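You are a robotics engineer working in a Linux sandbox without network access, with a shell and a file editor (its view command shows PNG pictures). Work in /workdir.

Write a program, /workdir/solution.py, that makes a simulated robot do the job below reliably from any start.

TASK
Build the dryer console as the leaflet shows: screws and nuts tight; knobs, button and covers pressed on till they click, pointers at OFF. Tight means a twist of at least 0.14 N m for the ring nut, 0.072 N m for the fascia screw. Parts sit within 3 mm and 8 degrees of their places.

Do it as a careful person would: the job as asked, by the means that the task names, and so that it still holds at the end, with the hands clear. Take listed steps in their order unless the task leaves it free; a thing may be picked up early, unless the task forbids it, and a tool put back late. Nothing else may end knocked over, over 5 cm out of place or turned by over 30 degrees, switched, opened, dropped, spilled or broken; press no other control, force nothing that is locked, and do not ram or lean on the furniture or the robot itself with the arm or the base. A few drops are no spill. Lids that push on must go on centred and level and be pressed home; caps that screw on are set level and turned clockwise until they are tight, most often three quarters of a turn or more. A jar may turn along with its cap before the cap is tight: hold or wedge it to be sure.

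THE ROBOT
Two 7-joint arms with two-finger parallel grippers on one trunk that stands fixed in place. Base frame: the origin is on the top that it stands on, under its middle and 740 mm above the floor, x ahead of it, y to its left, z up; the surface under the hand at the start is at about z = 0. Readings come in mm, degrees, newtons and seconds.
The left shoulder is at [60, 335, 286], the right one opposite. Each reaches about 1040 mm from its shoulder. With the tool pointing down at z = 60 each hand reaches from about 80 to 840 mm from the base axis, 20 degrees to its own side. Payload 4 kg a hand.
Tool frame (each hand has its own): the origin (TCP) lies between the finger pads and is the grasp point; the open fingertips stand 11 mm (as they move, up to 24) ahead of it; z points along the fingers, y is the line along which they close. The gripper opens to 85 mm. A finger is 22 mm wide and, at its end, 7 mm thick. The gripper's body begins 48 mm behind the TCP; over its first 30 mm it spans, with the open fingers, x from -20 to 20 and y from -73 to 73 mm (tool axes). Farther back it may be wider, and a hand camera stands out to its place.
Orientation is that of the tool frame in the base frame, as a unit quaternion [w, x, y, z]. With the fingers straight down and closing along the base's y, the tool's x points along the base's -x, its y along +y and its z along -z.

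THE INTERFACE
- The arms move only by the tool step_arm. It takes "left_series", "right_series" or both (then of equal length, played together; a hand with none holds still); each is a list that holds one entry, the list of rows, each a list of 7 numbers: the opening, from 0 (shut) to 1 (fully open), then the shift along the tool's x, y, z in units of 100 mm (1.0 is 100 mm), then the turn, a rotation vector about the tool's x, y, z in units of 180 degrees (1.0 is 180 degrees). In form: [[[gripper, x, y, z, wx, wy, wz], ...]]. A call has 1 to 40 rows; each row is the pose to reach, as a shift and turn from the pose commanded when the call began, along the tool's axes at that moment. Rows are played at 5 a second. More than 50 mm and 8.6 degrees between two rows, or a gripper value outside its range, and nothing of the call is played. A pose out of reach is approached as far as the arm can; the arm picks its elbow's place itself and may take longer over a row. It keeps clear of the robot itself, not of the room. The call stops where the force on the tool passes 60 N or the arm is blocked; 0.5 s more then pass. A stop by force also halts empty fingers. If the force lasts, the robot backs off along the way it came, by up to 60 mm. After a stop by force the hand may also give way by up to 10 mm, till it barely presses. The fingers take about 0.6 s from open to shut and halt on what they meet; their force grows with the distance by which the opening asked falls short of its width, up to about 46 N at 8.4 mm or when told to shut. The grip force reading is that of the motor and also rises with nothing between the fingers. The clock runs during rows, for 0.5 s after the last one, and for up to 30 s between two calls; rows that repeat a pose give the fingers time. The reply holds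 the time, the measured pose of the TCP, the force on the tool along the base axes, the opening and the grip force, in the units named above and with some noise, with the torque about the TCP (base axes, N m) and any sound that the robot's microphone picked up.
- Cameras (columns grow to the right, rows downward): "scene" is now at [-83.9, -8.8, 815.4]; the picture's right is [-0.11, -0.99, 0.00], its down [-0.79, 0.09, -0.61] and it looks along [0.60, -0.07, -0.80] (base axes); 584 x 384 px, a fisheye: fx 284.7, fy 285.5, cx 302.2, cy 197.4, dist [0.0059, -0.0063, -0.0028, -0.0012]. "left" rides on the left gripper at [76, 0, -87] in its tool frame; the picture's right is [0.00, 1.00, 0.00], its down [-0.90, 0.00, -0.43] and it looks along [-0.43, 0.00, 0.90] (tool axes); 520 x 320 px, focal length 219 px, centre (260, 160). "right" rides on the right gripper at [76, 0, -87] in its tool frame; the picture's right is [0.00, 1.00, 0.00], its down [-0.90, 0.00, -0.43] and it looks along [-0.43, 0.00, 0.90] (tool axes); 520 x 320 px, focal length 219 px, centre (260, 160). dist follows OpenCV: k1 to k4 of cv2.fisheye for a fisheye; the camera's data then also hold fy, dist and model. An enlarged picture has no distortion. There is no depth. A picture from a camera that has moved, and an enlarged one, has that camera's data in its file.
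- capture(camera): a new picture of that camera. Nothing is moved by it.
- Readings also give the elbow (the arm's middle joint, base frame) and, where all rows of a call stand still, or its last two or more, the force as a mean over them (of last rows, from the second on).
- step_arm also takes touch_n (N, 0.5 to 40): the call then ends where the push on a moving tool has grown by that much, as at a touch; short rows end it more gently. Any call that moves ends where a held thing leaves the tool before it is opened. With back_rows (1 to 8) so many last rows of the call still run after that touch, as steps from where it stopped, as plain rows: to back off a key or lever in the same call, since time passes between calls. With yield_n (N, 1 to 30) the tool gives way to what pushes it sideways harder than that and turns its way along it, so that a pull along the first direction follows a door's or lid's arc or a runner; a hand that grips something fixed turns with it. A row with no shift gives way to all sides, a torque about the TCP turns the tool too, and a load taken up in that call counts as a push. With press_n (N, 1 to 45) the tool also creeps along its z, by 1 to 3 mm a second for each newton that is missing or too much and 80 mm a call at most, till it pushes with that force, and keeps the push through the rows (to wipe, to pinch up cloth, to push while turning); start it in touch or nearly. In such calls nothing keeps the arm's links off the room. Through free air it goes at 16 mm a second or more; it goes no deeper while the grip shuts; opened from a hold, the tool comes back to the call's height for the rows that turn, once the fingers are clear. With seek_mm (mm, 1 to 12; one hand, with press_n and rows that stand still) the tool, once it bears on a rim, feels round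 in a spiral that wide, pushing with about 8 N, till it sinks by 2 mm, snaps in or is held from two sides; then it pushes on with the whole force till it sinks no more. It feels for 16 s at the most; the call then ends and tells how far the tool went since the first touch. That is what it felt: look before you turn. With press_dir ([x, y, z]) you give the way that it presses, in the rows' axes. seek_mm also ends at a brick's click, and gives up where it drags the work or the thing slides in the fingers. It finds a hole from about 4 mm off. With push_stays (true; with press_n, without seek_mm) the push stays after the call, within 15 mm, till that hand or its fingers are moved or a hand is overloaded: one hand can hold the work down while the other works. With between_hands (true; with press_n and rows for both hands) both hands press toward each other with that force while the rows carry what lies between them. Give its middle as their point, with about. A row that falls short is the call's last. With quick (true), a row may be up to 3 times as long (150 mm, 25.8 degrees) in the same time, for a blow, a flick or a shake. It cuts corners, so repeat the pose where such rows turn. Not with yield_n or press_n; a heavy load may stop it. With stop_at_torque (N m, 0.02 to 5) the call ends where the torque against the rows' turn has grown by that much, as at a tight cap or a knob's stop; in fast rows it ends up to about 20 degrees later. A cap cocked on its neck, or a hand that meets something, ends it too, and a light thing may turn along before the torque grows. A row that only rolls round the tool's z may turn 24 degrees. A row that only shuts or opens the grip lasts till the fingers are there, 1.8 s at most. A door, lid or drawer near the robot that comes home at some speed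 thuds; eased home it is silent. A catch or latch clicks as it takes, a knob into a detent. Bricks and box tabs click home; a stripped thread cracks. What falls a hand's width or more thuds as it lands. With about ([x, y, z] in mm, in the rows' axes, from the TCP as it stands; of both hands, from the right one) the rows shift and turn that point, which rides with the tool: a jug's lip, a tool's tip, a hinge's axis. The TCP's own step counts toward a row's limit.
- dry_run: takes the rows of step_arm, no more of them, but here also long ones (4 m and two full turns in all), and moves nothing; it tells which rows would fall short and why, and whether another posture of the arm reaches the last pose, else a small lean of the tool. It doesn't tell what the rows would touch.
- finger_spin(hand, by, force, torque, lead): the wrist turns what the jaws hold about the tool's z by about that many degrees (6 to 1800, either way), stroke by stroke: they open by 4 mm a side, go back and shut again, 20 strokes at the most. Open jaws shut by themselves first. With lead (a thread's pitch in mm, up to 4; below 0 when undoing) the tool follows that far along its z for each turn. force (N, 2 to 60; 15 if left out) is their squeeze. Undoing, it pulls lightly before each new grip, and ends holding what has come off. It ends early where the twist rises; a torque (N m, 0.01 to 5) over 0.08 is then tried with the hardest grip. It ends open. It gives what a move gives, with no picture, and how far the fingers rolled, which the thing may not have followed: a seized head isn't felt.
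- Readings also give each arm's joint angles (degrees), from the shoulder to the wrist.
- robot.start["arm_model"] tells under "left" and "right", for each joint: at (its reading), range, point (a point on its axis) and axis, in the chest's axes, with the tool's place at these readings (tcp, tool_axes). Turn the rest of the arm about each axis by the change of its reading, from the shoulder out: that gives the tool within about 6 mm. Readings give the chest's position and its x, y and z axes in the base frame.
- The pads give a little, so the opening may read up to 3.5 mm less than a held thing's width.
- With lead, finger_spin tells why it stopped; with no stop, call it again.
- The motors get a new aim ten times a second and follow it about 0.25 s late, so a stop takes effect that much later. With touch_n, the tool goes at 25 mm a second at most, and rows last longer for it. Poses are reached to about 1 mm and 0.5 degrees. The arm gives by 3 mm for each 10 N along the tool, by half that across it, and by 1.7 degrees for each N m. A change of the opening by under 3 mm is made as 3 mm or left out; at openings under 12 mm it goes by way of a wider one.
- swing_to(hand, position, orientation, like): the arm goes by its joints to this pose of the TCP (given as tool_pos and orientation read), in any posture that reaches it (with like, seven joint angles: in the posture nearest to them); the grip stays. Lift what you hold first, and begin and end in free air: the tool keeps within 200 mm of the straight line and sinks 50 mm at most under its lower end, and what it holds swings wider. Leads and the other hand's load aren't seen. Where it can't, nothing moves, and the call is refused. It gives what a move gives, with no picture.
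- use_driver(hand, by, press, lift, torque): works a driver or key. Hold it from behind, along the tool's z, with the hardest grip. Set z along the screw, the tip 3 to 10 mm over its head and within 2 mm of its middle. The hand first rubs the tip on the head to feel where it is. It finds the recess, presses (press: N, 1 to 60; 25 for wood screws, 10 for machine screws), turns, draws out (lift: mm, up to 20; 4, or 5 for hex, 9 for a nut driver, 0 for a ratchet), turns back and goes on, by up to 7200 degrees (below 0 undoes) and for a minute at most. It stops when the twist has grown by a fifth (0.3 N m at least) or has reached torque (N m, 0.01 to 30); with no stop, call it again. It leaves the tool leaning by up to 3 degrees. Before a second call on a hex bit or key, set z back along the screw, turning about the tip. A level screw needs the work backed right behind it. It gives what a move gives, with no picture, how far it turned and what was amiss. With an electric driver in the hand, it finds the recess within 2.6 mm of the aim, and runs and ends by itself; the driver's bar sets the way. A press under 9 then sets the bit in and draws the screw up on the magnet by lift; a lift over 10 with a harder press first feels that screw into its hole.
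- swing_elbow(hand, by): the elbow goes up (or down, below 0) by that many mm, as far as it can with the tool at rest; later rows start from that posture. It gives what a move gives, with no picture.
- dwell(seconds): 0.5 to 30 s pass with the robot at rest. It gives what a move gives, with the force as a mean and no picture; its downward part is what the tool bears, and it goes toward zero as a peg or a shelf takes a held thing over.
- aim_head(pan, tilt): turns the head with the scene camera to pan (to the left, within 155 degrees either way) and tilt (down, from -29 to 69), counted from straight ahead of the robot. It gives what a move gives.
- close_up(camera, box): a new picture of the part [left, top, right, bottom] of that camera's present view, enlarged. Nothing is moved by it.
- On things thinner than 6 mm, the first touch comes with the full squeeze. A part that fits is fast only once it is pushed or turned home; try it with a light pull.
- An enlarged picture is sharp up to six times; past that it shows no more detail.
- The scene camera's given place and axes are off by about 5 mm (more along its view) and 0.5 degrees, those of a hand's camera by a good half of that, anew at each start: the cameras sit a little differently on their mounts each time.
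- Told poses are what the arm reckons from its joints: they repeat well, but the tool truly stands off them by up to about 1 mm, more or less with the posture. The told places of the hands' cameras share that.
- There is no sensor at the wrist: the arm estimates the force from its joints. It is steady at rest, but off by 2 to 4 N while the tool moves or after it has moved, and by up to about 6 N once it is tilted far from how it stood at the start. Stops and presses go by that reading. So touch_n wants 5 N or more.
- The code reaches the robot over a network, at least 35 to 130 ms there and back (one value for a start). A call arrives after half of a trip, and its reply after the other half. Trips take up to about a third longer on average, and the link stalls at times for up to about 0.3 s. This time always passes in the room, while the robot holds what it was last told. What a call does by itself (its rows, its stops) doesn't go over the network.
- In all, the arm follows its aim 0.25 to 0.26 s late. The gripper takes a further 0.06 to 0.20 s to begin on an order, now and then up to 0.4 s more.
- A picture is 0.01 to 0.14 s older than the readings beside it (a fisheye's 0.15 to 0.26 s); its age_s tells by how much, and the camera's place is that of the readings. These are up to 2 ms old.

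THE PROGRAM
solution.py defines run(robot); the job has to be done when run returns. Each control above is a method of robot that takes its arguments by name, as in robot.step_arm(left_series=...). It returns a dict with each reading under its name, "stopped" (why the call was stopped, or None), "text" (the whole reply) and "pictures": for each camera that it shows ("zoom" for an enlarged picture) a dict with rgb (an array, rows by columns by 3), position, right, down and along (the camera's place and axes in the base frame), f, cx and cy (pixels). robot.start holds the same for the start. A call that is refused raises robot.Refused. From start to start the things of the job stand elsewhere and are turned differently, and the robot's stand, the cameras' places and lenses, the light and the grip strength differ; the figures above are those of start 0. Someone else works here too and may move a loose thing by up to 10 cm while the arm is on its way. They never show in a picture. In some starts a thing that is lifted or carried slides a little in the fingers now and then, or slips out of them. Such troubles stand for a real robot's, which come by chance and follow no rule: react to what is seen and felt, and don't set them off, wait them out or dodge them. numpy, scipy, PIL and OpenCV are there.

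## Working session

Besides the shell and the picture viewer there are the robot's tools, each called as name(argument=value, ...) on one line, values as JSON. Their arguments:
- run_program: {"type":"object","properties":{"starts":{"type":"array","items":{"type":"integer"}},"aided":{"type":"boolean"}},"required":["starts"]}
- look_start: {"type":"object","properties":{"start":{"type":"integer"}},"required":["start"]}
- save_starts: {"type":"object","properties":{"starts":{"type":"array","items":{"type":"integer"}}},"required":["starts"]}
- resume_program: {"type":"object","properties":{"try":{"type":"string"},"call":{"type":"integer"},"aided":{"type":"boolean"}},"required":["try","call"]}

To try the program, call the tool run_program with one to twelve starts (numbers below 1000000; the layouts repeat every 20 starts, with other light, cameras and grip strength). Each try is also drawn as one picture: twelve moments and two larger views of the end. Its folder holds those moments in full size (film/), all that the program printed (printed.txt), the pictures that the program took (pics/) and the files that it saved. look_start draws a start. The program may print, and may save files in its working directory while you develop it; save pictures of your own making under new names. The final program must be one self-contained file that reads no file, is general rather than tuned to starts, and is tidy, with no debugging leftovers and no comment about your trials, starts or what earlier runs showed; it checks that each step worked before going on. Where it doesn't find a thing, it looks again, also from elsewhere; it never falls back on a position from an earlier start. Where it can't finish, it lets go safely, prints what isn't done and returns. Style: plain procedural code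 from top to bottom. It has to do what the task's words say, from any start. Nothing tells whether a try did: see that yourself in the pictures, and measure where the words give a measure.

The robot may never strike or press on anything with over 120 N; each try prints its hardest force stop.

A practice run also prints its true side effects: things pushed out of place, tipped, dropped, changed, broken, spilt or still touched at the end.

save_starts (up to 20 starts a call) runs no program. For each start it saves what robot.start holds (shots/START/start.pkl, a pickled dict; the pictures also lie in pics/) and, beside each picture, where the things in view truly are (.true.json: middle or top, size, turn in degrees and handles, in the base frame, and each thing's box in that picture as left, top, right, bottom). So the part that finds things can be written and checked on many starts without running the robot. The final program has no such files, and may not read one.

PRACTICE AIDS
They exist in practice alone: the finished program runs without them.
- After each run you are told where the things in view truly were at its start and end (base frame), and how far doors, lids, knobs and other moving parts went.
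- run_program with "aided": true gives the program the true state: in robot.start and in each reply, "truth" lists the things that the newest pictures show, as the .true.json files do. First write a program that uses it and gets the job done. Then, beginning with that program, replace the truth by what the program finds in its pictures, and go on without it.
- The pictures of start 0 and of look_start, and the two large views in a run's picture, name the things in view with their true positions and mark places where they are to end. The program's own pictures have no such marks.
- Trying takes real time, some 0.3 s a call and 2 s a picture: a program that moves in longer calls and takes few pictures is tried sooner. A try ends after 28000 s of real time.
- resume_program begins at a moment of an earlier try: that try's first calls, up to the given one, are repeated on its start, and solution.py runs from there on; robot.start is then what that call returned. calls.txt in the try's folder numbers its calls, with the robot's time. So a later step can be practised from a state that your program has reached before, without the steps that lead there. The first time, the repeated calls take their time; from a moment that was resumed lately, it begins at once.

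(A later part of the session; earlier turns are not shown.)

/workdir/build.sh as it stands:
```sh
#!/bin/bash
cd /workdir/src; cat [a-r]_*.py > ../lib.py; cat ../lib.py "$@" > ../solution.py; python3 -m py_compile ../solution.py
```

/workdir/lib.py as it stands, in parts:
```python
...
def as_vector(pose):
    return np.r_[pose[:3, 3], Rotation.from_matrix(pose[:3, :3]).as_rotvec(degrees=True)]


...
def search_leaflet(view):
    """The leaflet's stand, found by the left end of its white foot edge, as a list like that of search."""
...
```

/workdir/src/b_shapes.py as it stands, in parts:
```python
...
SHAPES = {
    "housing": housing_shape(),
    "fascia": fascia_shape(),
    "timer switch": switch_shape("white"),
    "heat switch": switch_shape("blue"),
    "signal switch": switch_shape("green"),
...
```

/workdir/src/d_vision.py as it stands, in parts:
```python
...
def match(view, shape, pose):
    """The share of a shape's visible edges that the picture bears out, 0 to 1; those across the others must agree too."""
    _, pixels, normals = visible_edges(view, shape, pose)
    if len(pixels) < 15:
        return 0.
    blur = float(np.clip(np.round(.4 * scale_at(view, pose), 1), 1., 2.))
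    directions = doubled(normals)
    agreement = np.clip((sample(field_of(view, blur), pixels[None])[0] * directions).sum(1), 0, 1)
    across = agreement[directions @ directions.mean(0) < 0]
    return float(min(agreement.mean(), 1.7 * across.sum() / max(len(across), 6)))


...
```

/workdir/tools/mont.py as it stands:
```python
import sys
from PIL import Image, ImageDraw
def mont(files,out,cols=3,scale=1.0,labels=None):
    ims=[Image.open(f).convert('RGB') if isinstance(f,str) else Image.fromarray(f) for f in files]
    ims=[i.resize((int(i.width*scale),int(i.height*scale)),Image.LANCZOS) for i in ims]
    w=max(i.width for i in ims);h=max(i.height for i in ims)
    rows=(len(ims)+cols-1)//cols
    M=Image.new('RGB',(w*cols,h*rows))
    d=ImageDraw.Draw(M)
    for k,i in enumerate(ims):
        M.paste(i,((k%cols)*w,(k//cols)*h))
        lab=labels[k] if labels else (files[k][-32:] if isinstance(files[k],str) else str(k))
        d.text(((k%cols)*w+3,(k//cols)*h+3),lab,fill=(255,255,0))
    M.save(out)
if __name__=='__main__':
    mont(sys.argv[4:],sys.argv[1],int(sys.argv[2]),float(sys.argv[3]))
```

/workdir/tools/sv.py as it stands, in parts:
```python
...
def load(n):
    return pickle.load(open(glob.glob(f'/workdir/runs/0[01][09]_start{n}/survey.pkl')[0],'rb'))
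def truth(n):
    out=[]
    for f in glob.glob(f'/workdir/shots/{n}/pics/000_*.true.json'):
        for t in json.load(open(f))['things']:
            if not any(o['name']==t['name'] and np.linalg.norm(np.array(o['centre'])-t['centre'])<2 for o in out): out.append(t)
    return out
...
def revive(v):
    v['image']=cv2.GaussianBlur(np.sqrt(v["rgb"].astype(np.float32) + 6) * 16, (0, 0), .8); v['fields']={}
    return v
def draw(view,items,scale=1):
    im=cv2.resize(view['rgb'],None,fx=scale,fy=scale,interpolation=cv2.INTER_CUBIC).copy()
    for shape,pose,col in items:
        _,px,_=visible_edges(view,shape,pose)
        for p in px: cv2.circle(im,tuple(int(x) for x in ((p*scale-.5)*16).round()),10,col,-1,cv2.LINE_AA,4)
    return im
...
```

```bash
cd /workdir && cat src/e_search.py src/f_world.py src/z_dev.py; cat /tmp/t5.py
```

```text
# ---------------------------------------------------------------- finding things

# Bounds on red over green, blue over green, and brightness over that of the whole picture.
COLOURS = {"white": (.9, 1.22, .78, 1.08, 1.05, 9), "blue": (0, .97, 1.12, 9, 0, 9), "green": (0, .95, 0, .86, 0, 9),
           "orange": (1.2, 1.9, 0, .78, .7, 9), "red": (1.7, 99, .5, 1.3, 0, 9), "dark": (.85, 1.28, .76, 1.2, 0, .85),
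           "grey": (.88, 1.22, .78, 1.12, .65, 9), "cream": (.97, 1.26, .7, .97, .9, 9), "paper": (.9, 1.25, .78, 1.1, .85, 9)}


def coloured(rgb, colour, light=None):
    r, g, b = np.moveaxis(rgb.astype(np.float32) + 1, -1, 0)
    low, high = COLOURS[colour][0::2], COLOURS[colour][1::2]
    values = [r / g, b / g] + ([(r + g + b) / 3 / light] if light else [])
    return np.all([(value > lo) & (value < hi) for value, lo, hi in zip(values, low, high)], axis=0)


def light_of(view):
    return float(np.median(view["rgb"][:int(.6 * len(view["rgb"]))], axis=(0, 1)).mean())


def colour_share(view, shape, pose, light=None):
    dabs = carry(pose, shape["dabs"])
    dabs = dabs[in_sight(view, dabs)]
    return float(coloured(sample(view["rgb"], project(view, dabs)[None]), shape["colour"], light).mean()) if len(dabs) else 0.


def on_plane(view, pixels, z):
    rays = np.c_[(np.array(pixels, float) - view["centre"]) / view["f"], np.ones(len(pixels))] @ view["camera"][:3, :3].T
    eye = view["camera"][:3, 3]
    return eye + rays * ((z - eye[2]) / np.minimum(rays[:, 2], -.2))[:, None]


def from_above(view, z, cell):
    """What the view shows of the level z, as a map: its points, colours and edges, and where it is seen."""
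    key = z, cell, len(view["covers"])
    if key not in view["fields"]:
        h, w = view["rgb"].shape[:2]
        corners = on_plane(view, [(0, 0), (w, 0), (0, h), (w, h)], z)[:, :2]
        low, high = np.maximum(corners.min(0), WORK_AREA[0]), np.minimum(corners.max(0), WORK_AREA[1])
        x, y = np.meshgrid(*(np.arange(a, max(b, a + 9 * cell), cell) for a, b in zip(low, high)))
        points = np.dstack([x, y, np.full_like(x, z)])
        coarse = points[1::3, 1::3]
        seen = in_sight(view, coarse.reshape(-1, 3), 2).reshape(coarse.shape[:2]).astype(np.uint8)
        seen = cv2.erode(cv2.resize(seen, x.shape[::-1], interpolation=cv2.INTER_NEAREST), np.ones((3, 3)))
        pixels, density = project(view, points), cell * scale_at(view, shift(*points.mean((0, 1))))
        image = cv2.GaussianBlur(view["image"], (0, 0), .35 * density) if density > 1.5 else view["image"]
        field = spread(edge_field(sample(image, pixels)) * seen[..., None], 1.1)
        view["fields"][key] = points, sample(view["rgb"], pixels), field, seen > 0
    return view["fields"][key]


def stamp(points, values, cell, radius):
    """Points with their values, laid into a square kernel."""
    kernel = np.zeros((2 * radius + 1, 2 * radius + 1), np.float32)
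    column, row = (np.round(points[:, :2] / cell).astype(int) + radius).T
    np.add.at(kernel, (row, column), values / len(points))
    return kernel


def candidates(view, shape, foot, count):
    """The level poses at which a shape's edges and colour best fit the view."""
    cell = shape["cell"]
    points, rgb, field, seen = from_above(view, foot + shape["face"], cell)
    edges = shape["edges"][(abs(shape["edges"][:, 2] - shape["face"]) < 3) & (abs(shape["edges"][:, 5]) < .5)]
    radius = int(shape["size"] / cell) + 3
    paint = (coloured(rgb, shape["colour"], light_of(view)) & seen).astype(np.float32) if shape["colour"] else None
    if paint is not None and cv2.blur(paint, (7, 7)).max() < .4:
        return []
    best, best_yaw = np.full(points.shape[:2], -1., np.float32), np.zeros(points.shape[:2])
    for yaw in np.arange(0, max(shape["period"], 1), np.degrees(1.6 * cell / shape["size"])) if shape["period"] else [0.]:
        places, normals = carry(turn(z=yaw), edges[:, :3]), -doubled(carry(turn(z=yaw), edges[:, 3:]))
        score = sum(cv2.filter2D(field[..., i], -1, stamp(places, normals[:, i], cell, radius), borderType=cv2.BORDER_CONSTANT)
                    for i in (0, 1))
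        if paint is not None:
            dabs = stamp(carry(turn(z=yaw), shape["dabs"]), np.ones(len(shape["dabs"])), cell, radius)
            score *= .2 + .8 * cv2.filter2D(paint, -1, dabs, borderType=cv2.BORDER_CONSTANT)
        best_yaw[score > best] = yaw
        best = np.maximum(best, score)
    poses = []
    while len(poses) < count and best.max() > .12:
        row, column = np.unravel_index(best.argmax(), best.shape)
        poses.append(upright([*points[row, column, :2], foot], 90 + wrap(best_yaw[row, column] - 90, shape["period"] or 1)))
        cv2.circle(best, (int(column), int(row)), int(min(shape["size"] / 2, 12) / cell), -1., -1)
    return poses


def tab_share(view, name, pose):
    """How much of a switch's brass key tab shows where the pose puts it."""
    dabs = np.array([(x, TAB_Y[name] + y, 16.3) for x in (-4, 0, 4) for y in (0, 1.5)])
    shown = ~hidden(dabs, carry(inverse(pose), view["camera"][:3, 3]), SHAPES[name]) & in_sight(view, carry(pose, dabs))
    r, g, b = sample(view["rgb"], project(view, carry(pose, dabs))[None])[0].T + 1.
    return float(np.where(shown, (b < .55 * g) & (r > g) & (r < 1.8 * g), .35).mean())


def pointer_angle(view, pose):
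    """The angle from a knob's y to the white bar on its top."""
    angles, radii = np.meshgrid(np.radians(np.arange(360.)), np.arange(5, 12.5, .5))
    spots = np.dstack([-radii * np.sin(angles), radii * np.cos(angles), 26 + 0 * radii])
    light = np.median(sample(view["image"], project(view, carry(pose, spots))).sum(2), axis=0)
    near = abs(wrap(np.arange(360.) - light.argmax())) < 25
    weights = np.maximum(light - (light.max() + np.median(light)) / 2, 0) * near
    return np.degrees(np.angle(weights @ np.exp(1j * angles[0])))


def fit_part(view, name, prior, sigma, axes=None):
    """Like fit, with the part's tab or pointer turned to where the picture shows it."""
    pose, quality = fit(view, SHAPES[name], prior, sigma, axes)
    if name in TAB_Y:
        turns = np.arange(0, 360, SHAPES[name]["period"])
        pose = max((pose @ turn(z=yaw) for yaw in turns), key=lambda turned: tab_share(view, name, turned))
    if name == "control knob":
        pose = pose @ turn(z=pointer_angle(view, pose))
    return pose, quality


def search(view, name, foot, count=5):
    """All upright things of a name that the view shows, as (pose, match) and the best first."""
    shape, found = SHAPES[name], []
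    for guess in candidates(view, shape, foot, count):
        turns = (0, 180) if name in KEYED and shape["size"] > 100 else (0,)
        pose, quality = max((fit_part(view, name, guess @ turn(z=yaw), shape["play"]) for yaw in turns), key=match_of)
        if quality > .45 and (not shape["colour"] or colour_share(view, shape, pose, light_of(view)) > .5):
            found.append((pose, quality))
    return sorted(found, key=match_of, reverse=True)


def search_leaflet(view):
    """The leaflet's stand, found by the left end of its white foot edge, as a list like that of search."""
    points, rgb, _, seen = from_above(view, 5., 2.5)
    paper = cv2.morphologyEx((coloured(rgb, "paper", light_of(view)) & seen).astype(np.uint8), cv2.MORPH_OPEN, np.ones((2, 2)))
    _, labels, stats, _ = cv2.connectedComponentsWithStats(cv2.dilate(paper, np.ones((3, 3))))
    found = []
    for label in 1 + np.argsort(-stats[1:, cv2.CC_STAT_AREA])[:4]:
        fronts = []
        for yaw in np.arange(50, 130, .5):
            spots = carry(turn(z=-yaw), points[(labels == label) & (paper > 0)])
            fronts.append((yaw, spots[spots[:, 1] < np.percentile(spots[:, 1], .3) + 5]))
        yaw, front = max(fronts, key=lambda pair: len(pair[1]))
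        guess = turn(z=yaw) @ shift(front[:, 0].max() - 210, front[:, 1].min())
        found.append(fit(view, SHAPES["leaflet"], guess, [4, 2, .5, .3, .1, .5]))
    return sorted((result for result in found if result[1] > .5), key=match_of, reverse=True)


def specks(view, count):
    """The places where something of a screw's size stands out from what is round it."""
    points, rgb, _, seen = from_above(view, TRAY_Z, 1.)
    ground = cv2.medianBlur(rgb, 21)
    bare = seen & (ground[..., 0] > .9 * ground[..., 1]) & (ground.mean(2) > .4 * light_of(view))
    contrast = np.linalg.norm(np.sqrt(rgb.astype(np.float32)) - np.sqrt(ground.astype(np.float32)), axis=2)
    contrast = cv2.GaussianBlur(contrast * cv2.erode(bare.astype(np.uint8), np.ones((3, 3))), (0, 0), 2.5)
    steps = ring(13, 0, step=3.)[:13, :2].round().astype(int)
    lines = [np.minimum(np.roll(contrast, step, (0, 1)), np.roll(contrast, -step, (0, 1))) for step in steps]
    score = contrast - 1.3 * np.max(lines, axis=0)
    places = []
    while len(places) < count and score.max() > .5:
        row, column = np.unravel_index(score.argmax(), score.shape)
        places.append(points[row, column])
        cv2.circle(score, (int(column), int(row)), 9, 0., -1)
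    return places


def fit_lying_screw(view, point, level):
    """The best fit of a screw that lies at a point, whichever way it points."""
    fits = []
    for yaw in range(0, 360, 30):
        axes = upright([*point[:2], level], yaw)
        fits.append(fit(view, SHAPES["fascia screw"], axes @ shift(x=-3) @ LYING_SCREW, [2, 2, .5, .01, 1, 10], axes))
    return max(fits, key=match_of)


# ---------------------------------------------------------------- what stands where

def things(but=None):
    """Pose and shape of all that has been seen."""
    return [(pose, SHAPES[name]) for name, pose in PLACE.items()] + \
           [(part["pose"], SHAPES[part["name"]]) for part in LOOSE if part is not but]


def add_to_housing(name, seat):
    """From now on the part counts as a piece of the housing."""
    housing, part, (x, y, z) = SHAPES["housing"], SHAPES[name], seat[:3, 3]
    edges = housing["edges"]
    if name == "fascia":
        edges = edges[(abs(edges[:, :3]) > [222, 29, FASCIA_Z - .5]).any(1)]
    housing["edges"] = np.vstack([edges, part["edges"] + [x, y, z, 0, 0, 0]])
    housing["blocks"] += [np.add(block, [x, x, y, y, z, z]) for block in part["blocks"]]
    housing["drums"] += [np.add(drum, [x, y, 0, z, z]) for drum in part["drums"]]
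    WANTED[name] -= 1


def lies_on(name, point, hx, hy):
    return name in PLACE and (abs(carry(inverse(PLACE[name]), point)[:2]) < [hx, hy]).all()


def level_at(point):
    """The height of the surface under a point."""
    if lies_on("housing", point, 230, 36):
        return RIM_Z if WANTED["fascia"] else FASCIA_Z
    return TRAY_Z if any(lies_on(tray, point, *SHAPES[tray]["extent"]) for tray in TRAYS.values()) else 0.


def clearance(points, obstacles):
    """How far the nearest of the points stays from the obstacles, 20 mm at most."""
    least = 20.
    for pose, shape in obstacles:
        local = carry(inverse(pose @ shape["rest"]), points)
        local = local[np.linalg.norm(local[:, :2], axis=1) < 1.5 * shape["size"] + 20]
        if not len(local):
            continue
        for block in shape["blocks"]:
            least = min(least, np.maximum(block[0::2] - local, local - block[1::2]).max(1).min())
        for x, y, r, _, top in shape["drums"]:
            least = min(least, np.maximum(np.linalg.norm(local[:, :2] - [x, y], axis=1) - r, local[:, 2] - top).min())
    return least


def middle_of(name, pose):
    return carry(pose, [0, 0, SHAPES[name]["face"] * .6])


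def remember(name, pose, quality):
    """Notes a loose part, unless something that matches better stands in its place."""
    rivals = [part for part in LOOSE if np.linalg.norm(middle_of(part["name"], part["pose"]) - middle_of(name, pose))
              < min(SHAPES[name]["size"], SHAPES[part["name"]]["size"], 25) * .8 + 2]
    if all(part["name"] == name or part["match"] < quality for part in rivals):
        for part in rivals:
            forget(part)
        LOOSE.append(dict(name=name, pose=pose, match=quality))


def forget(part):
    LOOSE[:] = [other for other in LOOSE if other is not part]


def note_fixture(view, name):
    """Checks that a large thing is still where it was, or else searches the view for it."""
    if name in PLACE and fit(view, SHAPES[name], PLACE[name], [2, 2, 1, .2, .2, .4])[1] > .45:
        return True
    found = search_leaflet(view) if name == "leaflet" else search(view, name, 0., 2)
    for pose, quality in found:
        side = carry(inverse(PLACE["housing"]), pose[:3, 3])[0] if "housing" in PLACE else 0
        if quality > .5 and {TRAYS["left"]: side > 0, TRAYS["right"]: side < 0}.get(name, True):
            PLACE[name] = upright([*pose[:2, 3], 0], yaw_of(pose))
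            return True
    return False


def note_parts(robot, hand, view):
    """Searches a wide view for the parts that are still wanted."""
    view["covers"] += [(pose, SHAPES[name]) for name, pose in PLACE.items()]
    if "housing" in PLACE:
        view["covers"].append((PLACE["housing"], solid([(-230, 230, -36, 36, 0, FASCIA_Z)])))
    for name, count in WANTED.items():
        if count and name != "fascia screw":
            for pose, quality in search(view, name, REST_Z if name == "fascia" else TRAY_Z, count + 2)[::-1]:
                remember(name, pose, quality)
    for pose, quality in search(view, "post", TRAY_Z, 6) if hand == "left" else []:
        if level_at(pose[:3, 3]) == TRAY_Z:
            remember("post", pose, quality)
    if WANTED["fascia screw"] and hand == "left":
        view["covers"] += things()
        for point in specks(view, 8):
            pose, quality = fit_lying_screw(snap(robot, hand, point, 6.), point, level_at(point))
            if quality > .5:
                remember("fascia screw", pose, quality)




# ================================================================ development only
import pickle as _pickle, time as _time
class Logged:
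    def __init__(self, robot):
        self._r, self.start, self.Refused, self.n, self.t0 = robot, robot.start, robot.Refused, 0, _time.time()
        self.f = open("log.txt", "a")
    def say(self, *a):
        print(*a, file=self.f, flush=True)
    def __getattr__(self, name):
        def call(**k):
            self.n += 1
            try:
                r = getattr(self._r, name)(**k)
            except self.Refused as e:
                self.say(self.n, name, "REFUSED", e); raise
            h = k.get("hand") or k.get("camera") or ("left" if "left_series" in k else "right")
            opt = {a: b for a, b in k.items() if not a.endswith("_series") and a not in ("hand", "position", "orientation", "like", "camera")}
            if h + "_tool_pos" in r:
                extra = [f"{a}:{b}" for a, b in r.items() if not a.startswith(("left_", "right_", "chest", "head pan")) and "joints allow" not in a and a not in ("text", "time", "stopped", "truth", "pictures") and not a.startswith("stopped")]
                self.say(self.n, f"t={r['time']} rt={_time.time() - self.t0:.0f}", name, h[0], len(k[h + "_series"][0]) if h + "_series" in k else "", opt or "", r[h + "_tool_pos"], "F", r[h + "_force"], "w", r[h + "_grip_width"], r[h + "_finger_force"], "j", [round(j) for j in r[h + "_joint angles"]], ("STOP " + r["stopped"][:90]) if r["stopped"] else "", *extra)
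            else:
                self.say(self.n, name, h[0], opt or "")
            return r
        return call
def keep(name, thing):
    def strip(t):
        if isinstance(t, dict): return {k: strip(v) for k, v in t.items() if k not in ("image", "fields")}
        if isinstance(t, (list, tuple)): return type(t)(strip(v) for v in t)
        return t
    _pickle.dump(strip(thing), open(name + ".pkl", "wb"))
np.set_printoptions(precision=2, suppress=True, linewidth=170)
_LOG = open("log.txt", "a") if "__file__" not in globals() or "solution" in str(globals().get("__file__")) else None
def say(*a):
    print(*a, file=_LOG, flush=True)
_NAMES = {id(s): n for n, s in SHAPES.items()}
_fit0, _count = fit, [0]
def fit(view, shape, prior, sigma):
    pose, q = _fit0(view, shape, prior, sigma)
    if view["rgb"].shape[1] < 600 and view["f"] > 250:
        if "tag" not in view:
            _count[0] += 1; view["tag"] = f"v{_count[0]:03d}"; view["drawn"] = view["rgb"].copy(); view["fits"] = []
        name = _NAMES.get(id(shape), "?")
        say("   fit", view["tag"], name, f"q={q:.2f}", "pose", as_vector(pose), "d", as_vector(inverse(prior) @ pose))
        for p in visible_edges(view, shape, pose)[1]:
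            cv2.circle(view["drawn"], tuple(int(x) for x in ((p - .5) * 16).round()), 8, (255, 0, 0), -1, cv2.LINE_AA, 4)
        cv2.imwrite(view["tag"] + ".jpg", view["drawn"][..., ::-1])
        view["fits"].append((name, prior, pose))
        keep(view["tag"], {k: v for k, v in view.items() if k != "drawn"})
    return pose, q
def restore(robot, path):
    import glob
    m, p, f = _pickle.load(open(glob.glob("/workdir/runs/" + path)[0], "rb"))
    MOUNT.update(m); PLACE.update(p); FITTED[:] = f
    note(robot.start)
    if "right_tool_pos" not in READINGS or "left_tool_pos" not in READINGS: note(robot.dwell(seconds=.5))
    for h in HANDS: GRIP[h] = min(85., float(opening(h))) if READINGS[h + "_finger_force"] < 10 else 0.
import sys,time; sys.path.insert(0,'/workdir/tools')
from sv import *
np.set_printoptions(precision=1,suppress=True,linewidth=170)
P=pickle.load(open('/workdir/view/pans.pkl','rb'))
rows=[]
for n in map(int,sys.argv[1:]):
    PLACE.clear(); LOOSE.clear(); WANTED.update({k:1 for k in HANDLING}|{'fascia screw':0,'ring nut':3,'control knob':3,'end cover':2})
    t=time.time(); ims=[]
    for k in ('right_pan','right_pan2','left_pan','left_pan2'):
        v=revive(P[n][k]); hand=k.split('_')[0]; v['covers']=[(p,s|dict(rest=np.eye(4))) for p,s in v['covers']]
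        for name in ('housing',TRAYS[hand])+(('leaflet',) if k=='left_pan2' else ()): note_fixture(v,name)
        note_parts(None,hand,v)
        if k=='left_pan2':
            v['covers']+=things()
            for p in specks(v,8):
                c=crop(v,v['rgb'],p,20,1,80).copy(); ims.append(c)
        v.pop('image'); v.pop('fields')
    ims+=[np.zeros((80,80,3),np.uint8)]*(8-len(ims)); rows.append(np.hstack(ims)); cv2.putText(rows[-1],str(n),(2,75),0,.6,(0,0,255),2)
    import collections
    D=collections.defaultdict(list)
    for p in LOOSE: D[p['name']].append(f"{p['match']:.2f}"+(f"/{yaw_of(p['pose']):.0f}" if p['name'] in KEYED else ''))
    print(n,f'{time.time()-t:.0f}s',[f'{k[:4]}{yaw_of(p):.0f}' for k,p in PLACE.items()],' '.join(k[:7]+':'+','.join(D[k]) for k in HANDLING if k!='fascia screw'),flush=True)
cv2.imwrite(f'/workdir/view/s{sys.argv[1]}.png',np.vstack(rows)[...,::-1])
```

```bash
cd /workdir && cat old/g_handle.py; for i in 1 2 3 4 5; do echo "=== t_$i"; cat src/t_$i.py; done; cat tools/sv.py tools/lg.sh tools/vv.sh
```

```text
# ---------------------------------------------------------------- handling parts

CARRY_Z = 110.
FITTED = []     # (name, pose in the housing's frame) of the parts that are in place


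def travel(robot, hand, goal, grip=None, height=CARRY_Z):
    """Goes to a pose by way of a height that clears the work."""
    here = tool(hand)
    if apart(here, goal) < 12:
        return move(robot, hand, goal, grip=grip)
    ways = [raised(pose, height - pose[2, 3]) for pose in (here, goal) if pose[2, 3] < height - 1]
    return move(robot, hand, *ways, goal, grip=grip)


def settle(robot, hand, goal):
    """Goes to a nearby pose and makes up for what the arm falls short."""
    for attempt in range(3):
        reply = move(robot, hand, goal, step=20.)
        error = as_vector(inverse(goal) @ tool(hand))
        if reply["stopped"] or (np.linalg.norm(error[:3]) < .2 and np.linalg.norm(error[3:]) < .12):
            break
    return reply


def grasp_pose(part, height, width, yaw):
    """The tool over a part, its fingertips at that height on it when they are shut on that width."""
    return part @ shift(z=height + tip_length(width)) @ turn(z=yaw) @ DOWN


def fit_held(view, name, held):
    """The pose of a held part in the tool frame; it may have slid or swung between the pads."""
    axes = held[:3, :3].T ** 2
    sigma = np.sqrt(np.r_[axes @ np.square([1.5, .15, 1.5]), axes @ np.square([.3, 2., .3])])
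    pose, quality = fit(view, SHAPES[name], view["tool"] @ held, sigma)
    return inverse(view["tool"]) @ pose, quality


def fit_housing(view):
    view["covers"] += [(PLACE["housing"] @ seat, SHAPES[name]) for name, seat in FITTED]
    return fit(view, SHAPES["housing"], PLACE["housing"], [1.5, 1.5, .7, .2, .1, .3])
=== t_1
GR={"timer switch":(34,15,17),"heat switch":(34,15,17),"signal switch":(34,15,17),"buzzer":(22,13,13),"time display":(44,15,17),"start switch":(22,16,17)}
def run(robot):
    robot=Logged(robot); note(robot.start)
    for h in HANDS:
        GRIP[h]=85.; mount_as_told(robot,h)
    unfold(robot,'left',hand_pose((500,330,280),180,(0,-10)))
    calibrate(robot,'left')
    unfold(robot,'right',hand_pose((520,-330,310),180,(0,-10)))
    calibrate(robot,'right'); set_grip(robot,'right',85)
    v=panorama(robot,'right')
    PLACE['housing']=search(v,'housing',0.,2)[0][1]; PLACE['fascia']=search(v,'fascia',16.,2)[0][1]
    move(robot,'right',hand_pose((580,-540,230),180,(0,-10)))
    v=panorama(robot,'right')
    for name in SEAT_X: PLACE[name]=search(v,name,4.,3)[0][1]
    hand='right'
    for name in SEAT_X:
        w,h,_=GR[name]; part=PLACE[name]
        if name in('buzzer','start switch'):
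            per=SHAPES[name]['period']
            part=upright(part[:3,3],90+wrap(yaw_of(part)-90,per) if per else 90)
        part=upright([*part[:2,3],4.],yaw_of(part))
        g=grasp_pose(part,h,w,90)
        travel(robot,hand,raised(g,45),grip=w+16)
        v=snap(robot,hand,carry(part,[0,0,25]),3.)
        part,q=fit(v,SHAPES[name],part,[2,2,1.,.2,.2,2 if SHAPES[name]['period'] else .01])
        part=upright([*part[:2,3],4.],yaw_of(part))
        g=grasp_pose(part,h,w,90)
        move(robot,hand,raised(g,22)); move(robot,hand,g,touch_n=10)
        say('width',set_grip(robot,hand,0))
        held=inverse(tool(hand))@part; held[1,3]=0
        seat=shift(SEAT_X[name],0,FLOOR_Z)
        goal=PLACE['housing']@seat@inverse(held)
        travel(robot,hand,raised(goal,40),height=125)
        v=snap(robot,hand,carry(PLACE['housing']@seat,[0,0,35]),1.8)
        held,q=fit_held(v,name,held); v['covers'].append((v['tool']@held,SHAPES[name]))
        H,q=fit_housing(v); PLACE['housing']=H
        goal=H@seat@inverse(held)
        settle(robot,hand,raised(goal,12.5))
        r=move(robot,hand,raised(goal,-2),touch_n=8)
        say('depth',as_vector(inverse(goal)@tool(hand)),r['text'][-200:] if name=='timer switch' else '')
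        set_grip(robot,hand,w+8,2)
        move(robot,hand,raised(tool(hand),45))
        v=snap(robot,hand,carry(H@seat,[0,0,25]),1.8)
        v['covers'].append((H@seat,SHAPES[name]))
        H,q=fit_housing(v); PLACE['housing']=H
        v['covers']=[c for c in v['covers'] if c[1] is not SHAPES[name]]+[(H,SHAPES['housing'])]
        p,q=fit(v,SHAPES[name],H@seat,[1.5,1.5,2,1,1,1])
        FITTED.append((name,seat))
    keep('state',(MOUNT,PLACE,FITTED))
=== t_2
HEAD=12.2
def lying(head,yaw): return shift(*head)@turn(z=yaw)@turn(y=-76)@shift(z=-HEAD)   # yaw: direction head -> tip
def run(robot):
    robot=Logged(robot); restore(robot,'013_start0/state.pkl')
    move(robot,'right',hand_pose((520,-450,180),180))
    hand='left'; name='fascia screw'; sh=SHAPES[name]
    H=upright((514.5,-131,0),101)
    part=lying((299.5,198.4,4.65),-21)
    def grasp(part):
        head=carry(part,[0,0,HEAD]); yaw=bearing(-part[:3,2])
        return hand_pose(head+[0,0,tip_length(9)-4.15],yaw)@shift(x=7.5)
    g=grasp(part); say('slack',slack(hand,g))
    travel(robot,hand,raised(g,32),grip=30)
    v=snap(robot,hand,carry(part,[0,0,8]),6)
    part,q=fit(v,sh,part,[1.5,1.5,1.5,8,1,.01])
    g=grasp(part); g[2,3]=.5+tip_length(9)
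    move(robot,hand,raised(g,6),grip=17); move(robot,hand,raised(g,-2),touch_n=6)
    say('touch',as_vector(inverse(g)@tool(hand)))
    move(robot,hand,raised(tool(hand),.9))
    say('width',set_grip(robot,hand,0))
    held=inverse(tool(hand))@part; held[1,3]=0
    move(robot,hand,raised(tool(hand),100))
    v=snap(robot,hand,carry(tool(hand)@held,[0,0,8]),6); held,q=fit_held(v,name,held); say('held',held[:3,3],held[:3,2])
    def standing(H,az,up):
        side=np.cross(held[:3,2],[0,1,0]); side/=np.linalg.norm(side)   # in the tool frame, level when the screw stands
        side*=np.sign(side[2])
        F=np.eye(4); F[:3,:3]=np.c_[side,np.cross(held[:3,2],side),held[:3,2]]; F[:3,3]=held[:3,3]
        return upright(carry(H,[212,0,FASCIA_Z+up]),az)@inverse(F)

    az=-100
    g=standing(H,az,12); t=hand_terms(hand,g)
    move(robot,hand,hand_pose(t[:3]+[0,0,70],t[3]),raised(g,70))
    move(robot,hand,g)
    for i in range(2):
        v=snap(robot,hand,carry(H,[205,0,40]),2.5)
        held,q=fit_held(v,name,held); say('held',held[:3,3],held[:3,2])
        F,q=fit(v,SHAPES['fascia'],H@shift(z=33),[1.5,1.5,1.,.3,.1,.3]); H=F@shift(z=-33)
        move(robot,hand,standing(H,az,3))
    g=standing(H,az,-7)
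    move(robot,hand,g,touch_n=6); say('tip',carry(inverse(H)@tool(hand),held[:3,3]))
    v=snap(robot,hand,carry(H,[212,0,40]),5); fit_held(v,name,held)
    set_grip(robot,hand,24,2)
    v=snap(robot,hand,carry(H,[212,0,40]),5); fit(v,sh,H@shift(212,0,33),[.5,.5,2,3,3,.01])
    move(robot,hand,raised(tool(hand),70))
    g=hand_pose(carry(H,[212,0,100]),190)
    move(robot,hand,hand_pose(g[:3,3]+[0,0,20],t[3]),g)
    v=snap(robot,hand,carry(H,[212,0,40]),5); fit(v,sh,H@shift(212,0,33),[.5,.5,2,3,3,.01])
    PLACE['housing']=H
    keep('state',(MOUNT,PLACE,FITTED))
=== t_3
def run(robot):
    robot=Logged(robot); restore(robot,'019_start0/state.pkl')
    H=PLACE['housing']; name='fascia screw'; sh=SHAPES[name]
    move(robot,'left',hand_pose((500,300,200),180))
    hand='right'
    part=H@shift(212,0,33)
    g=grasp_pose(part,6.5,8.7,90); say('slack',slack(hand,g))
    travel(robot,hand,raised(g,25),grip=22)
    v=snap(robot,hand,carry(part,[0,0,10]),4)
    v['covers'].append((part,sh))
    F,q=fit(v,SHAPES['fascia'],H@shift(z=33),[1.5,1.5,1.,.3,.1,.3]); H=F@shift(z=-33)
    v['covers'][-1]=(F,SHAPES['fascia'])
    part,q=fit(v,sh,H@shift(212,0,33),[.5,.5,1,3,3,.01])
    g=grasp_pose(upright(part[:3,3],yaw_of(H)),6.5,8.7,90)
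    move(robot,hand,raised(g,8)); move(robot,hand,g,touch_n=6)
    say('width',set_grip(robot,hand,0))
    held=inverse(tool(hand))@part; held[1,3]=0
    move(robot,hand,raised(tool(hand),15),step=5)
    seat=shift(-212,0,33)
    travel(robot,hand,raised(H@seat@inverse(held),16),height=110)
    v=snap(robot,hand,carry(H@seat,[0,0,15]),3)
    held,q=fit_held(v,name,held); say('held',held[:3,3],held[:3,2]); v['covers'].append((v['tool']@held,sh))
    F,q=fit(v,SHAPES['fascia'],H@shift(z=33),[1.5,1.5,1.,.3,.1,.3]); H=F@shift(z=-33)
    goal=H@seat@inverse(held)
    move(robot,hand,raised(goal,8)); move(robot,hand,raised(goal,-2),touch_n=6)
    say('tip',carry(inverse(H)@tool(hand),held[:3,3]))
    for i in range(5):
        r=note(robot.finger_spin(hand=hand,by=1080,force=15,torque=.09,lead=.8))
        pass
        GRIP[hand]=opening(hand)
        say('tip',carry(inverse(H)@tool(hand),held[:3,3]))
        v=snap(robot,hand,carry(H@seat,[0,0,10]),5)
        p,q=fit(v,sh,tool(hand)@held,[.5,.5,1.5,1,1,.01]); say('screw',carry(inverse(H),p[:3,3]))
        if r['stopped']: break
    move(robot,hand,raised(tool(hand),30))
    v=snap(robot,hand,carry(H@seat,[0,0,10]),5)
    p,q=fit(v,sh,H@shift(-212,0,28),[.5,.5,1.5,1,1,.01]); say('screw',carry(inverse(H),p[:3,3]))
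    PLACE['housing']=H
    keep('state',(MOUNT,PLACE,FITTED))
=== t_4
def run(robot):
    robot=Logged(robot); restore(robot,'021_start0/state.pkl')
    H=PLACE['housing']; name='end cover'; sh=SHAPES[name]; hand='right'
    # cover on the +X end
    part=upright((465,-438,4),96)
    g=grasp_pose(part,12,36,90)
    travel(robot,hand,raised(g,45),grip=54)
    v=snap(robot,hand,carry(part,[0,0,20]),2.2)
    part,q=fit(v,sh,part,[2,2,1,.3,.3,2]); part=upright([*part[:2,3],4.],yaw_of(part))
    g=grasp_pose(part,12,36,90)
    move(robot,hand,raised(g,20)); move(robot,hand,g,touch_n=8); say('w',set_grip(robot,hand,0))
    held=inverse(tool(hand))@part; held[1,3]=0
    seat=shift(212,0,26)
    travel(robot,hand,raised(H@seat@inverse(held),25),height=125)
    v=snap(robot,hand,carry(H@seat,[0,0,25]),1.5)
    held,q=fit_held(v,name,held); v['covers'].append((v['tool']@held,sh))
    F,q=fit(v,SHAPES['fascia'],H@shift(z=33),[1.5,1.5,1.,.3,.1,.3]); H=F@shift(z=-33); H[2,3]=0
    goal=H@seat@inverse(held)
    move(robot,hand,raised(goal,9)); move(robot,hand,raised(goal,2),touch_n=6)
    say('at',as_vector(inverse(H@seat)@tool(hand)@held))
    set_grip(robot,hand,50,2); move(robot,hand,raised(tool(hand),40))
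    v=snap(robot,hand,carry(H@seat,[0,0,20]),2); v['covers']+=[(H,SHAPES['housing']),(F,SHAPES['fascia'])]
    p,q=fit(v,sh,H@seat@shift(z=5),[1,1,3,2,2,1]); say('cover',as_vector(inverse(H@seat)@p))
    top=grasp_pose(H@seat,22,0,90)
    move(robot,hand,raised(top,20),grip=0); move(robot,hand,raised(top,9))
    for d in np.arange(7,-14,-2.):
        r=move(robot,hand,raised(top,d),rest=1); say('asked',d,'got',as_vector(inverse(top)@tool(hand))[:3],r['right_force'],r.get('heard'))
        if r['right_force'][2]>48: break
    move(robot,hand,raised(top,40),step=5)
    v=snap(robot,hand,carry(H@seat,[0,0,20]),2); v['covers']+=[(H,SHAPES['housing']),(F,SHAPES['fascia'])]
    p,q=fit(v,sh,H@seat,[1,1,3,2,2,1]); say('cover',as_vector(inverse(H@seat)@p))
    # torque curve of the screw
    part=H@shift(-212,0,27.5); sh=SHAPES['fascia screw']
    g=grasp_pose(part,11.3,8.7,150)
    travel(robot,hand,raised(g,20),grip=20)
    v=snap(robot,hand,carry(part,[0,0,10]),4); v['covers'].append((F,SHAPES['fascia']))
    part,q=fit(v,sh,part,[1.5,1.5,.3,.3,.3,.01]); part=upright([*part[:2,3],27.5],yaw_of(H))
    g=grasp_pose(part,11.3,8.7,150)
    move(robot,hand,raised(g,6)); move(robot,hand,raised(g,-3),touch_n=6); move(robot,hand,raised(tool(hand),1))
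    say('w',set_grip(robot,hand,0))
    for i in range(40):
        r=play(robot,hand,[turn(z=4)]*3); say('   torque',4*i+4,r['right_wrist_torque'],r.get('heard'))
    set_grip(robot,hand,20); move(robot,hand,raised(tool(hand),40))
    v=snap(robot,hand,carry(part,[0,0,10]),2)
    F,q=fit(v,SHAPES['fascia'],H@shift(z=33),[4.5,4.5,1.,.3,.1,2])
=== t_5
def run(robot):
    robot=Logged(robot); restore(robot,'013_start0/state.pkl')
    hand='left'
    say('w',set_grip(robot,hand,0))
    move(robot,hand,tool(hand))
    t=tool(hand); set_grip(robot,hand,32); 
    for i in range(5): play(robot,hand,[turn(z=-24)])
    say('w',set_grip(robot,hand,0))
    for i in range(30):
        r=play(robot,hand,[turn(z=3)]*6); say('   torque',3*i+3,r['left_wrist_torque'],r.get('heard'),r['left_grip_width'])
    set_grip(robot,hand,34); move(robot,hand,raised(tool(hand),60))
    v=snap(robot,hand,(516,-140,40),2)
    F,q=fit(v,SHAPES['fascia'],upright((514.5,-131,33),101),[4.5,4.5,1.,.3,.1,4])
    move(robot,'left',hand_pose((500,200,300),180),grip=85)
    views=[]
    def level(roll): return shift(520,-20,150)@turn(x=-90)@turn(z=roll)
    move(robot,'right',hand_pose((520,-250,200),90),hand_pose((520,-20,150),90,(85,0)))
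    move(robot,'left',hand_pose((540,-80,340),180,(0,-25)))
    base=tool('right')
    for roll,widths in ((0,(14,)),(90,(14,40,60)),):
        for i in range(4 if roll else 0): play(robot,'right',[turn(z=22.5)])
        for w in widths:
            set_grip(robot,'right',w,2)
            for back,z in ((0,6),(-100,1.8)):
                v=snap(robot,'left',carry(tool('right'),[0,0,back]),z); views.append((v,tool('right'),opening('right')))
    keep('hand',views)
import sys,pickle,glob,json
sys.path.insert(0,'/workdir'); sys.path.insert(0,'/workdir/tools')
import numpy as np, cv2
from mont import mont
def load(n):
    return pickle.load(open(glob.glob(f'/workdir/runs/0[01][09]_start{n}/survey.pkl')[0],'rb'))
def truth(n):
    out=[]
    for f in glob.glob(f'/workdir/shots/{n}/pics/000_*.true.json'):
        for t in json.load(open(f))['things']:
            if not any(o['name']==t['name'] and np.linalg.norm(np.array(o['centre'])-t['centre'])<2 for o in out): out.append(t)
    return out
import lib
from lib import *
def revive(v):
    v['image']=cv2.GaussianBlur(np.sqrt(v["rgb"].astype(np.float32) + 6) * 16, (0, 0), .8); v['fields']={}
    return v
def draw(view,items,scale=1):
    im=cv2.resize(view['rgb'],None,fx=scale,fy=scale,interpolation=cv2.INTER_CUBIC).copy()
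    for shape,pose,col in items:
        _,px,_=visible_edges(view,shape,pose)
        for p in px: cv2.circle(im,tuple(int(x) for x in ((p*scale-.5)*16).round()),10,col,-1,cv2.LINE_AA,4)
    return im
def crop(view,im,point,half,scale=1,out=None):
    p=project(view,np.array(point,float))*scale
    c=cv2.getRectSubPix(im,(int(2*half*scale),int(2*half*scale)),(float(p[0]),float(p[1])))
    return c if out is None else cv2.resize(c,(out,out),interpolation=cv2.INTER_CUBIC)
#!/bin/bash
# lg.sh run  : short log
sed -E 's/ rt=[0-9]+//; s/ j \[[^]]*\]//; s/step_arm //; s/ +/ /g' $(ls -d /workdir/runs/$1*|head -1)/log.txt | grep -v close_up | sed 's/STOP stopped in row [0-9]* ([a-z]* hand): the force on the tool changed by as much as was asked; the c\?/TOUCH/' | cut -c1-${2:-190}
#!/bin/bash
# vv.sh run cols scale [numbers...] : montage of overlays
d=$(ls -d /workdir/runs/$1*|head -1); c=$2; s=$3; shift 3; rm -f /workdir/view/a.png; cd $d
if [ $# = 0 ]; then f=$(ls v*.jpg); else f=""; for n in "$@"; do f="$f $(printf v%03d.jpg $n)"; done; fi
python3 /workdir/tools/mont.py /workdir/view/a.png $c $s $f 2>&1 | tail -1
```

View /workdir/start0/pics/000_scene.png

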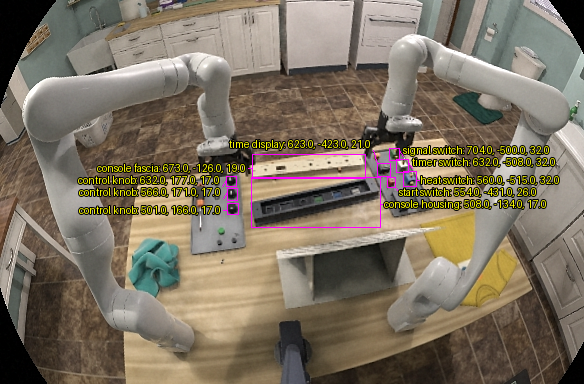

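```bash
cd /workdir && python3 -c "
import sys; sys.path.insert(0,'tools')
from sv import *
for t in truth(0): print(t['name'],t['centre'],t.get('size'))
"; ls view | head -80; ls runs; ls runs/00[1-4]*/ | head -60
```

```text
console housing [508.0, -134.0, 17.0] [460.0, 96.0, 33.0]
timer switch [632.0, -508.0, 32.0] [34.0, 40.0, 56.0]
heat switch [560.0, -515.0, 32.0] [34.0, 40.0, 56.0]
signal switch [704.0, -500.0, 32.0] [34.0, 40.0, 56.0]
buzzer [697.0, -415.0, 17.0] [22.0, 22.0, 26.0]
time display [623.0, -423.0, 21.0] [44.0, 34.0, 33.0]
start switch [554.0, -431.0, 26.0] [22.0, 22.0, 43.0]
console fascia [673.0, -126.0, 19.0] [444.0, 58.0, 5.0]
ring nut [628.0, 233.0, 8.0] [22.0, 21.0, 8.0]
control knob [632.0, 177.0, 17.0] [36.0, 34.0, 26.0]
ring nut [562.0, 228.0, 8.0] [22.0, 21.0, 8.0]
control knob [566.0, 171.0, 17.0] [36.0, 34.0, 26.0]
ring nut [496.0, 223.0, 8.0] [22.0, 21.0, 8.0]
control knob [501.0, 166.0, 17.0] [36.0, 34.0, 26.0]
start button [412.0, 203.0, 11.0] [22.0, 22.0, 13.0]
fascia screw [304.0, 197.0, 4.0] [9.0, 9.0, 15.0]
M.pkl
ML.pkl
a.png
b.png
d0.png
d1.png
d10.png
d11.png
d12.png
d13.png
d14.png
d15.png
d16.png
d17.png
d18.png
d19.png
d2.png
d3.png
d4.png
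d5.png
d6.png
d7.png
d8.png
d9.png
pans.pkl
s0.png
s10.png
s14.png
w.pkl
002_start0
003_start0
004_start0
005_start0
006_start0
008_start0
008_start17
008_start9
009_start0
009_start1
009_start2
009_start3
009_start4
009_start5
009_start6
009_start7
009_start8
009_start9
010_start10
010_start11
010_start12
010_start13
010_start14
010_start15
010_start16
010_start17
010_start18
010_start19
011_start0
012_start0
013_start0
014_start0
015_start0
016_start0
017_start0
018_start0
019_start0
020_start0
021_start0
022_start0
023_start0
runs/002_start0/:
calls.txt
film
film.png
leaf0.pkl
leaf0.png
leaf0_0.pkl
leaf0_0.png
leaf0_1.pkl
leaf0_1.png
leaf0_2.pkl
leaf0_2.png
leaf0_3.pkl
leaf0_3.png
leaf1.pkl
leaf1.png
leaf1_0.pkl
leaf1_0.png
leaf1_1.pkl
leaf1_1.png
leaf1_2.pkl
leaf1_2.png
leaf1_3.pkl
leaf1_3.png
pics
printed.txt
solution.py

runs/003_start0/:
calls.txt
film
film.png
pics
printed.txt
solution.py

runs/004_start0/:
calls.txt
fa.pkl
fa.png
fa0.pkl
fa0.png
fa1.pkl
fa1.png
fa2.pkl
fa2.png
fa3.pkl
fa3.png
film
film.png
ho.pkl
ho.png
ho0.pkl
ho0.png
ho1.pkl
ho1.png
ho2.pkl
ho2.png
ho3.pkl
ho3.png
```

View /workdir/runs/002_start0/leaf0.png

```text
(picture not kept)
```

```bash
cd /workdir && python3 -c "
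import sys; sys.path.insert(0,'tools')
from sv import *
P=pickle.load(open('view/pans.pkl','rb'))
cv2.imwrite('view/a.png',P[0]['left_pan']['rgb'][...,::-1])
import collections
print(collections.Counter(t['name'] for n in range(20) for t in truth(n)))
"
```

```text
Counter({'control knob': 58, 'ring nut': 56, 'console housing': 20, 'timer switch': 20, 'heat switch': 20, 'signal switch': 20, 'buzzer': 20, 'time display': 20, 'start switch': 20, 'console fascia': 20, 'start button': 18, 'fascia screw': 13, 'end cover': 11, 'dryer console leaflet': 1, 'knob tray': 1, 'fascia rest': 1, 'switch tray': 1})
```

View /workdir/view/a.png

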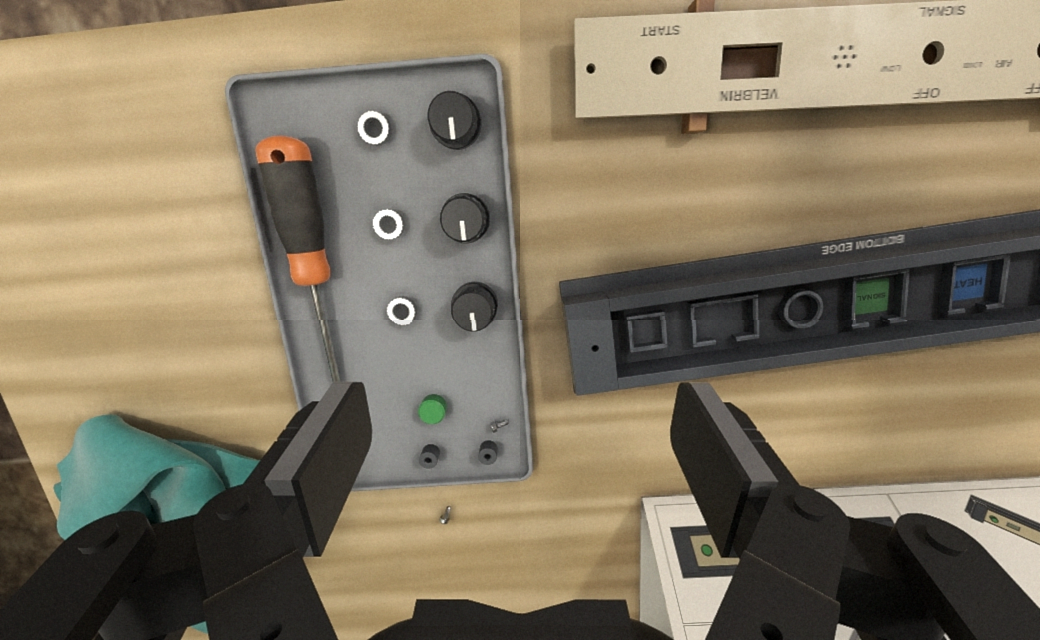

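```bash
cd /workdir && python3 - <<'E'
import re
p='src/d_vision.py'; s=open(p).read()
s=s.replace("""    across = agreement[directions @ directions.mean(0) < 0]
""","""    across = agreement[directions @ directions.mean(0) < .5 * np.linalg.norm(directions.mean(0))]
""")
open(p,'w').write(s)
E
./build.sh; cat > /tmp/t6.py <<'E'
import sys,time; sys.path.insert(0,'/workdir/tools')
from sv import *
np.set_printoptions(precision=1,suppress=True,linewidth=170)
P=pickle.load(open('/workdir/view/pans.pkl','rb'))
ims=[]
for n in range(20):
    v=revive(P[n]['left_pan2']); v['covers']=[(p,s|dict(rest=np.eye(4))) for p,s in v['covers']]
    f=search_leaflet(v)
    print(n,[(as_vector(p)[[0,1,5]],round(q,2)) for p,q in f])
    im=draw(v,[(SHAPES['leaflet'],p,(255,0,0)) for p,q in f[:1]]); cv2.putText(im,str(n),(5,50),0,2,(0,0,255),4); ims.append(cv2.resize(im,None,fx=.35,fy=.35,interpolation=cv2.INTER_AREA))
cv2.imwrite('/workdir/view/a.png',np.vstack([np.hstack(ims[i:i+4]) for i in range(0,20,4)])[...,::-1])
E
python3 /tmp/t6.py
```

```text
0 [(array([ 339.1, -188.9,   94. ]), 0.87)]
1 [(array([ 335.4, -174.4,   89.2]), 0.86)]
2 [(array([ 332.2, -320.5,   91.5]), 0.87)]
3 [(array([ 340.1, -305.1,   84.1]), 0.85)]
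4 [(array([ 336.6, -278.2,   89.6]), 0.83)]
5 [(array([ 358.3, -202.4,   92.3]), 0.87)]
6 [(array([ 337.5, -279.4,   92.8]), 0.86)]
7 [(array([ 341.2, -162.8,   92.7]), 0.87)]
8 [(array([ 351.8, -132. ,   99.2]), 0.86)]
9 [(array([ 338.7, -341.8,   89. ]), 0.88)]
10 [(array([347.4, -92.7, 105.4]), 0.9)]
11 [(array([ 339.2, -162.9,  101.1]), 0.88)]
12 [(array([ 356.2, -290.6,   90.7]), 0.88)]
13 []
14 [(array([ 339. , -302.2,   93. ]), 0.88)]
15 [(array([ 350. , -178.7,   85.6]), 0.87)]
16 []
17 [(array([ 352.2, -209.5,   89.5]), 0.87)]
18 [(array([ 347.4, -184.5,   90. ]), 0.9)]
19 [(array([ 371.8, -187.8,   89.1]), 0.86)]
```

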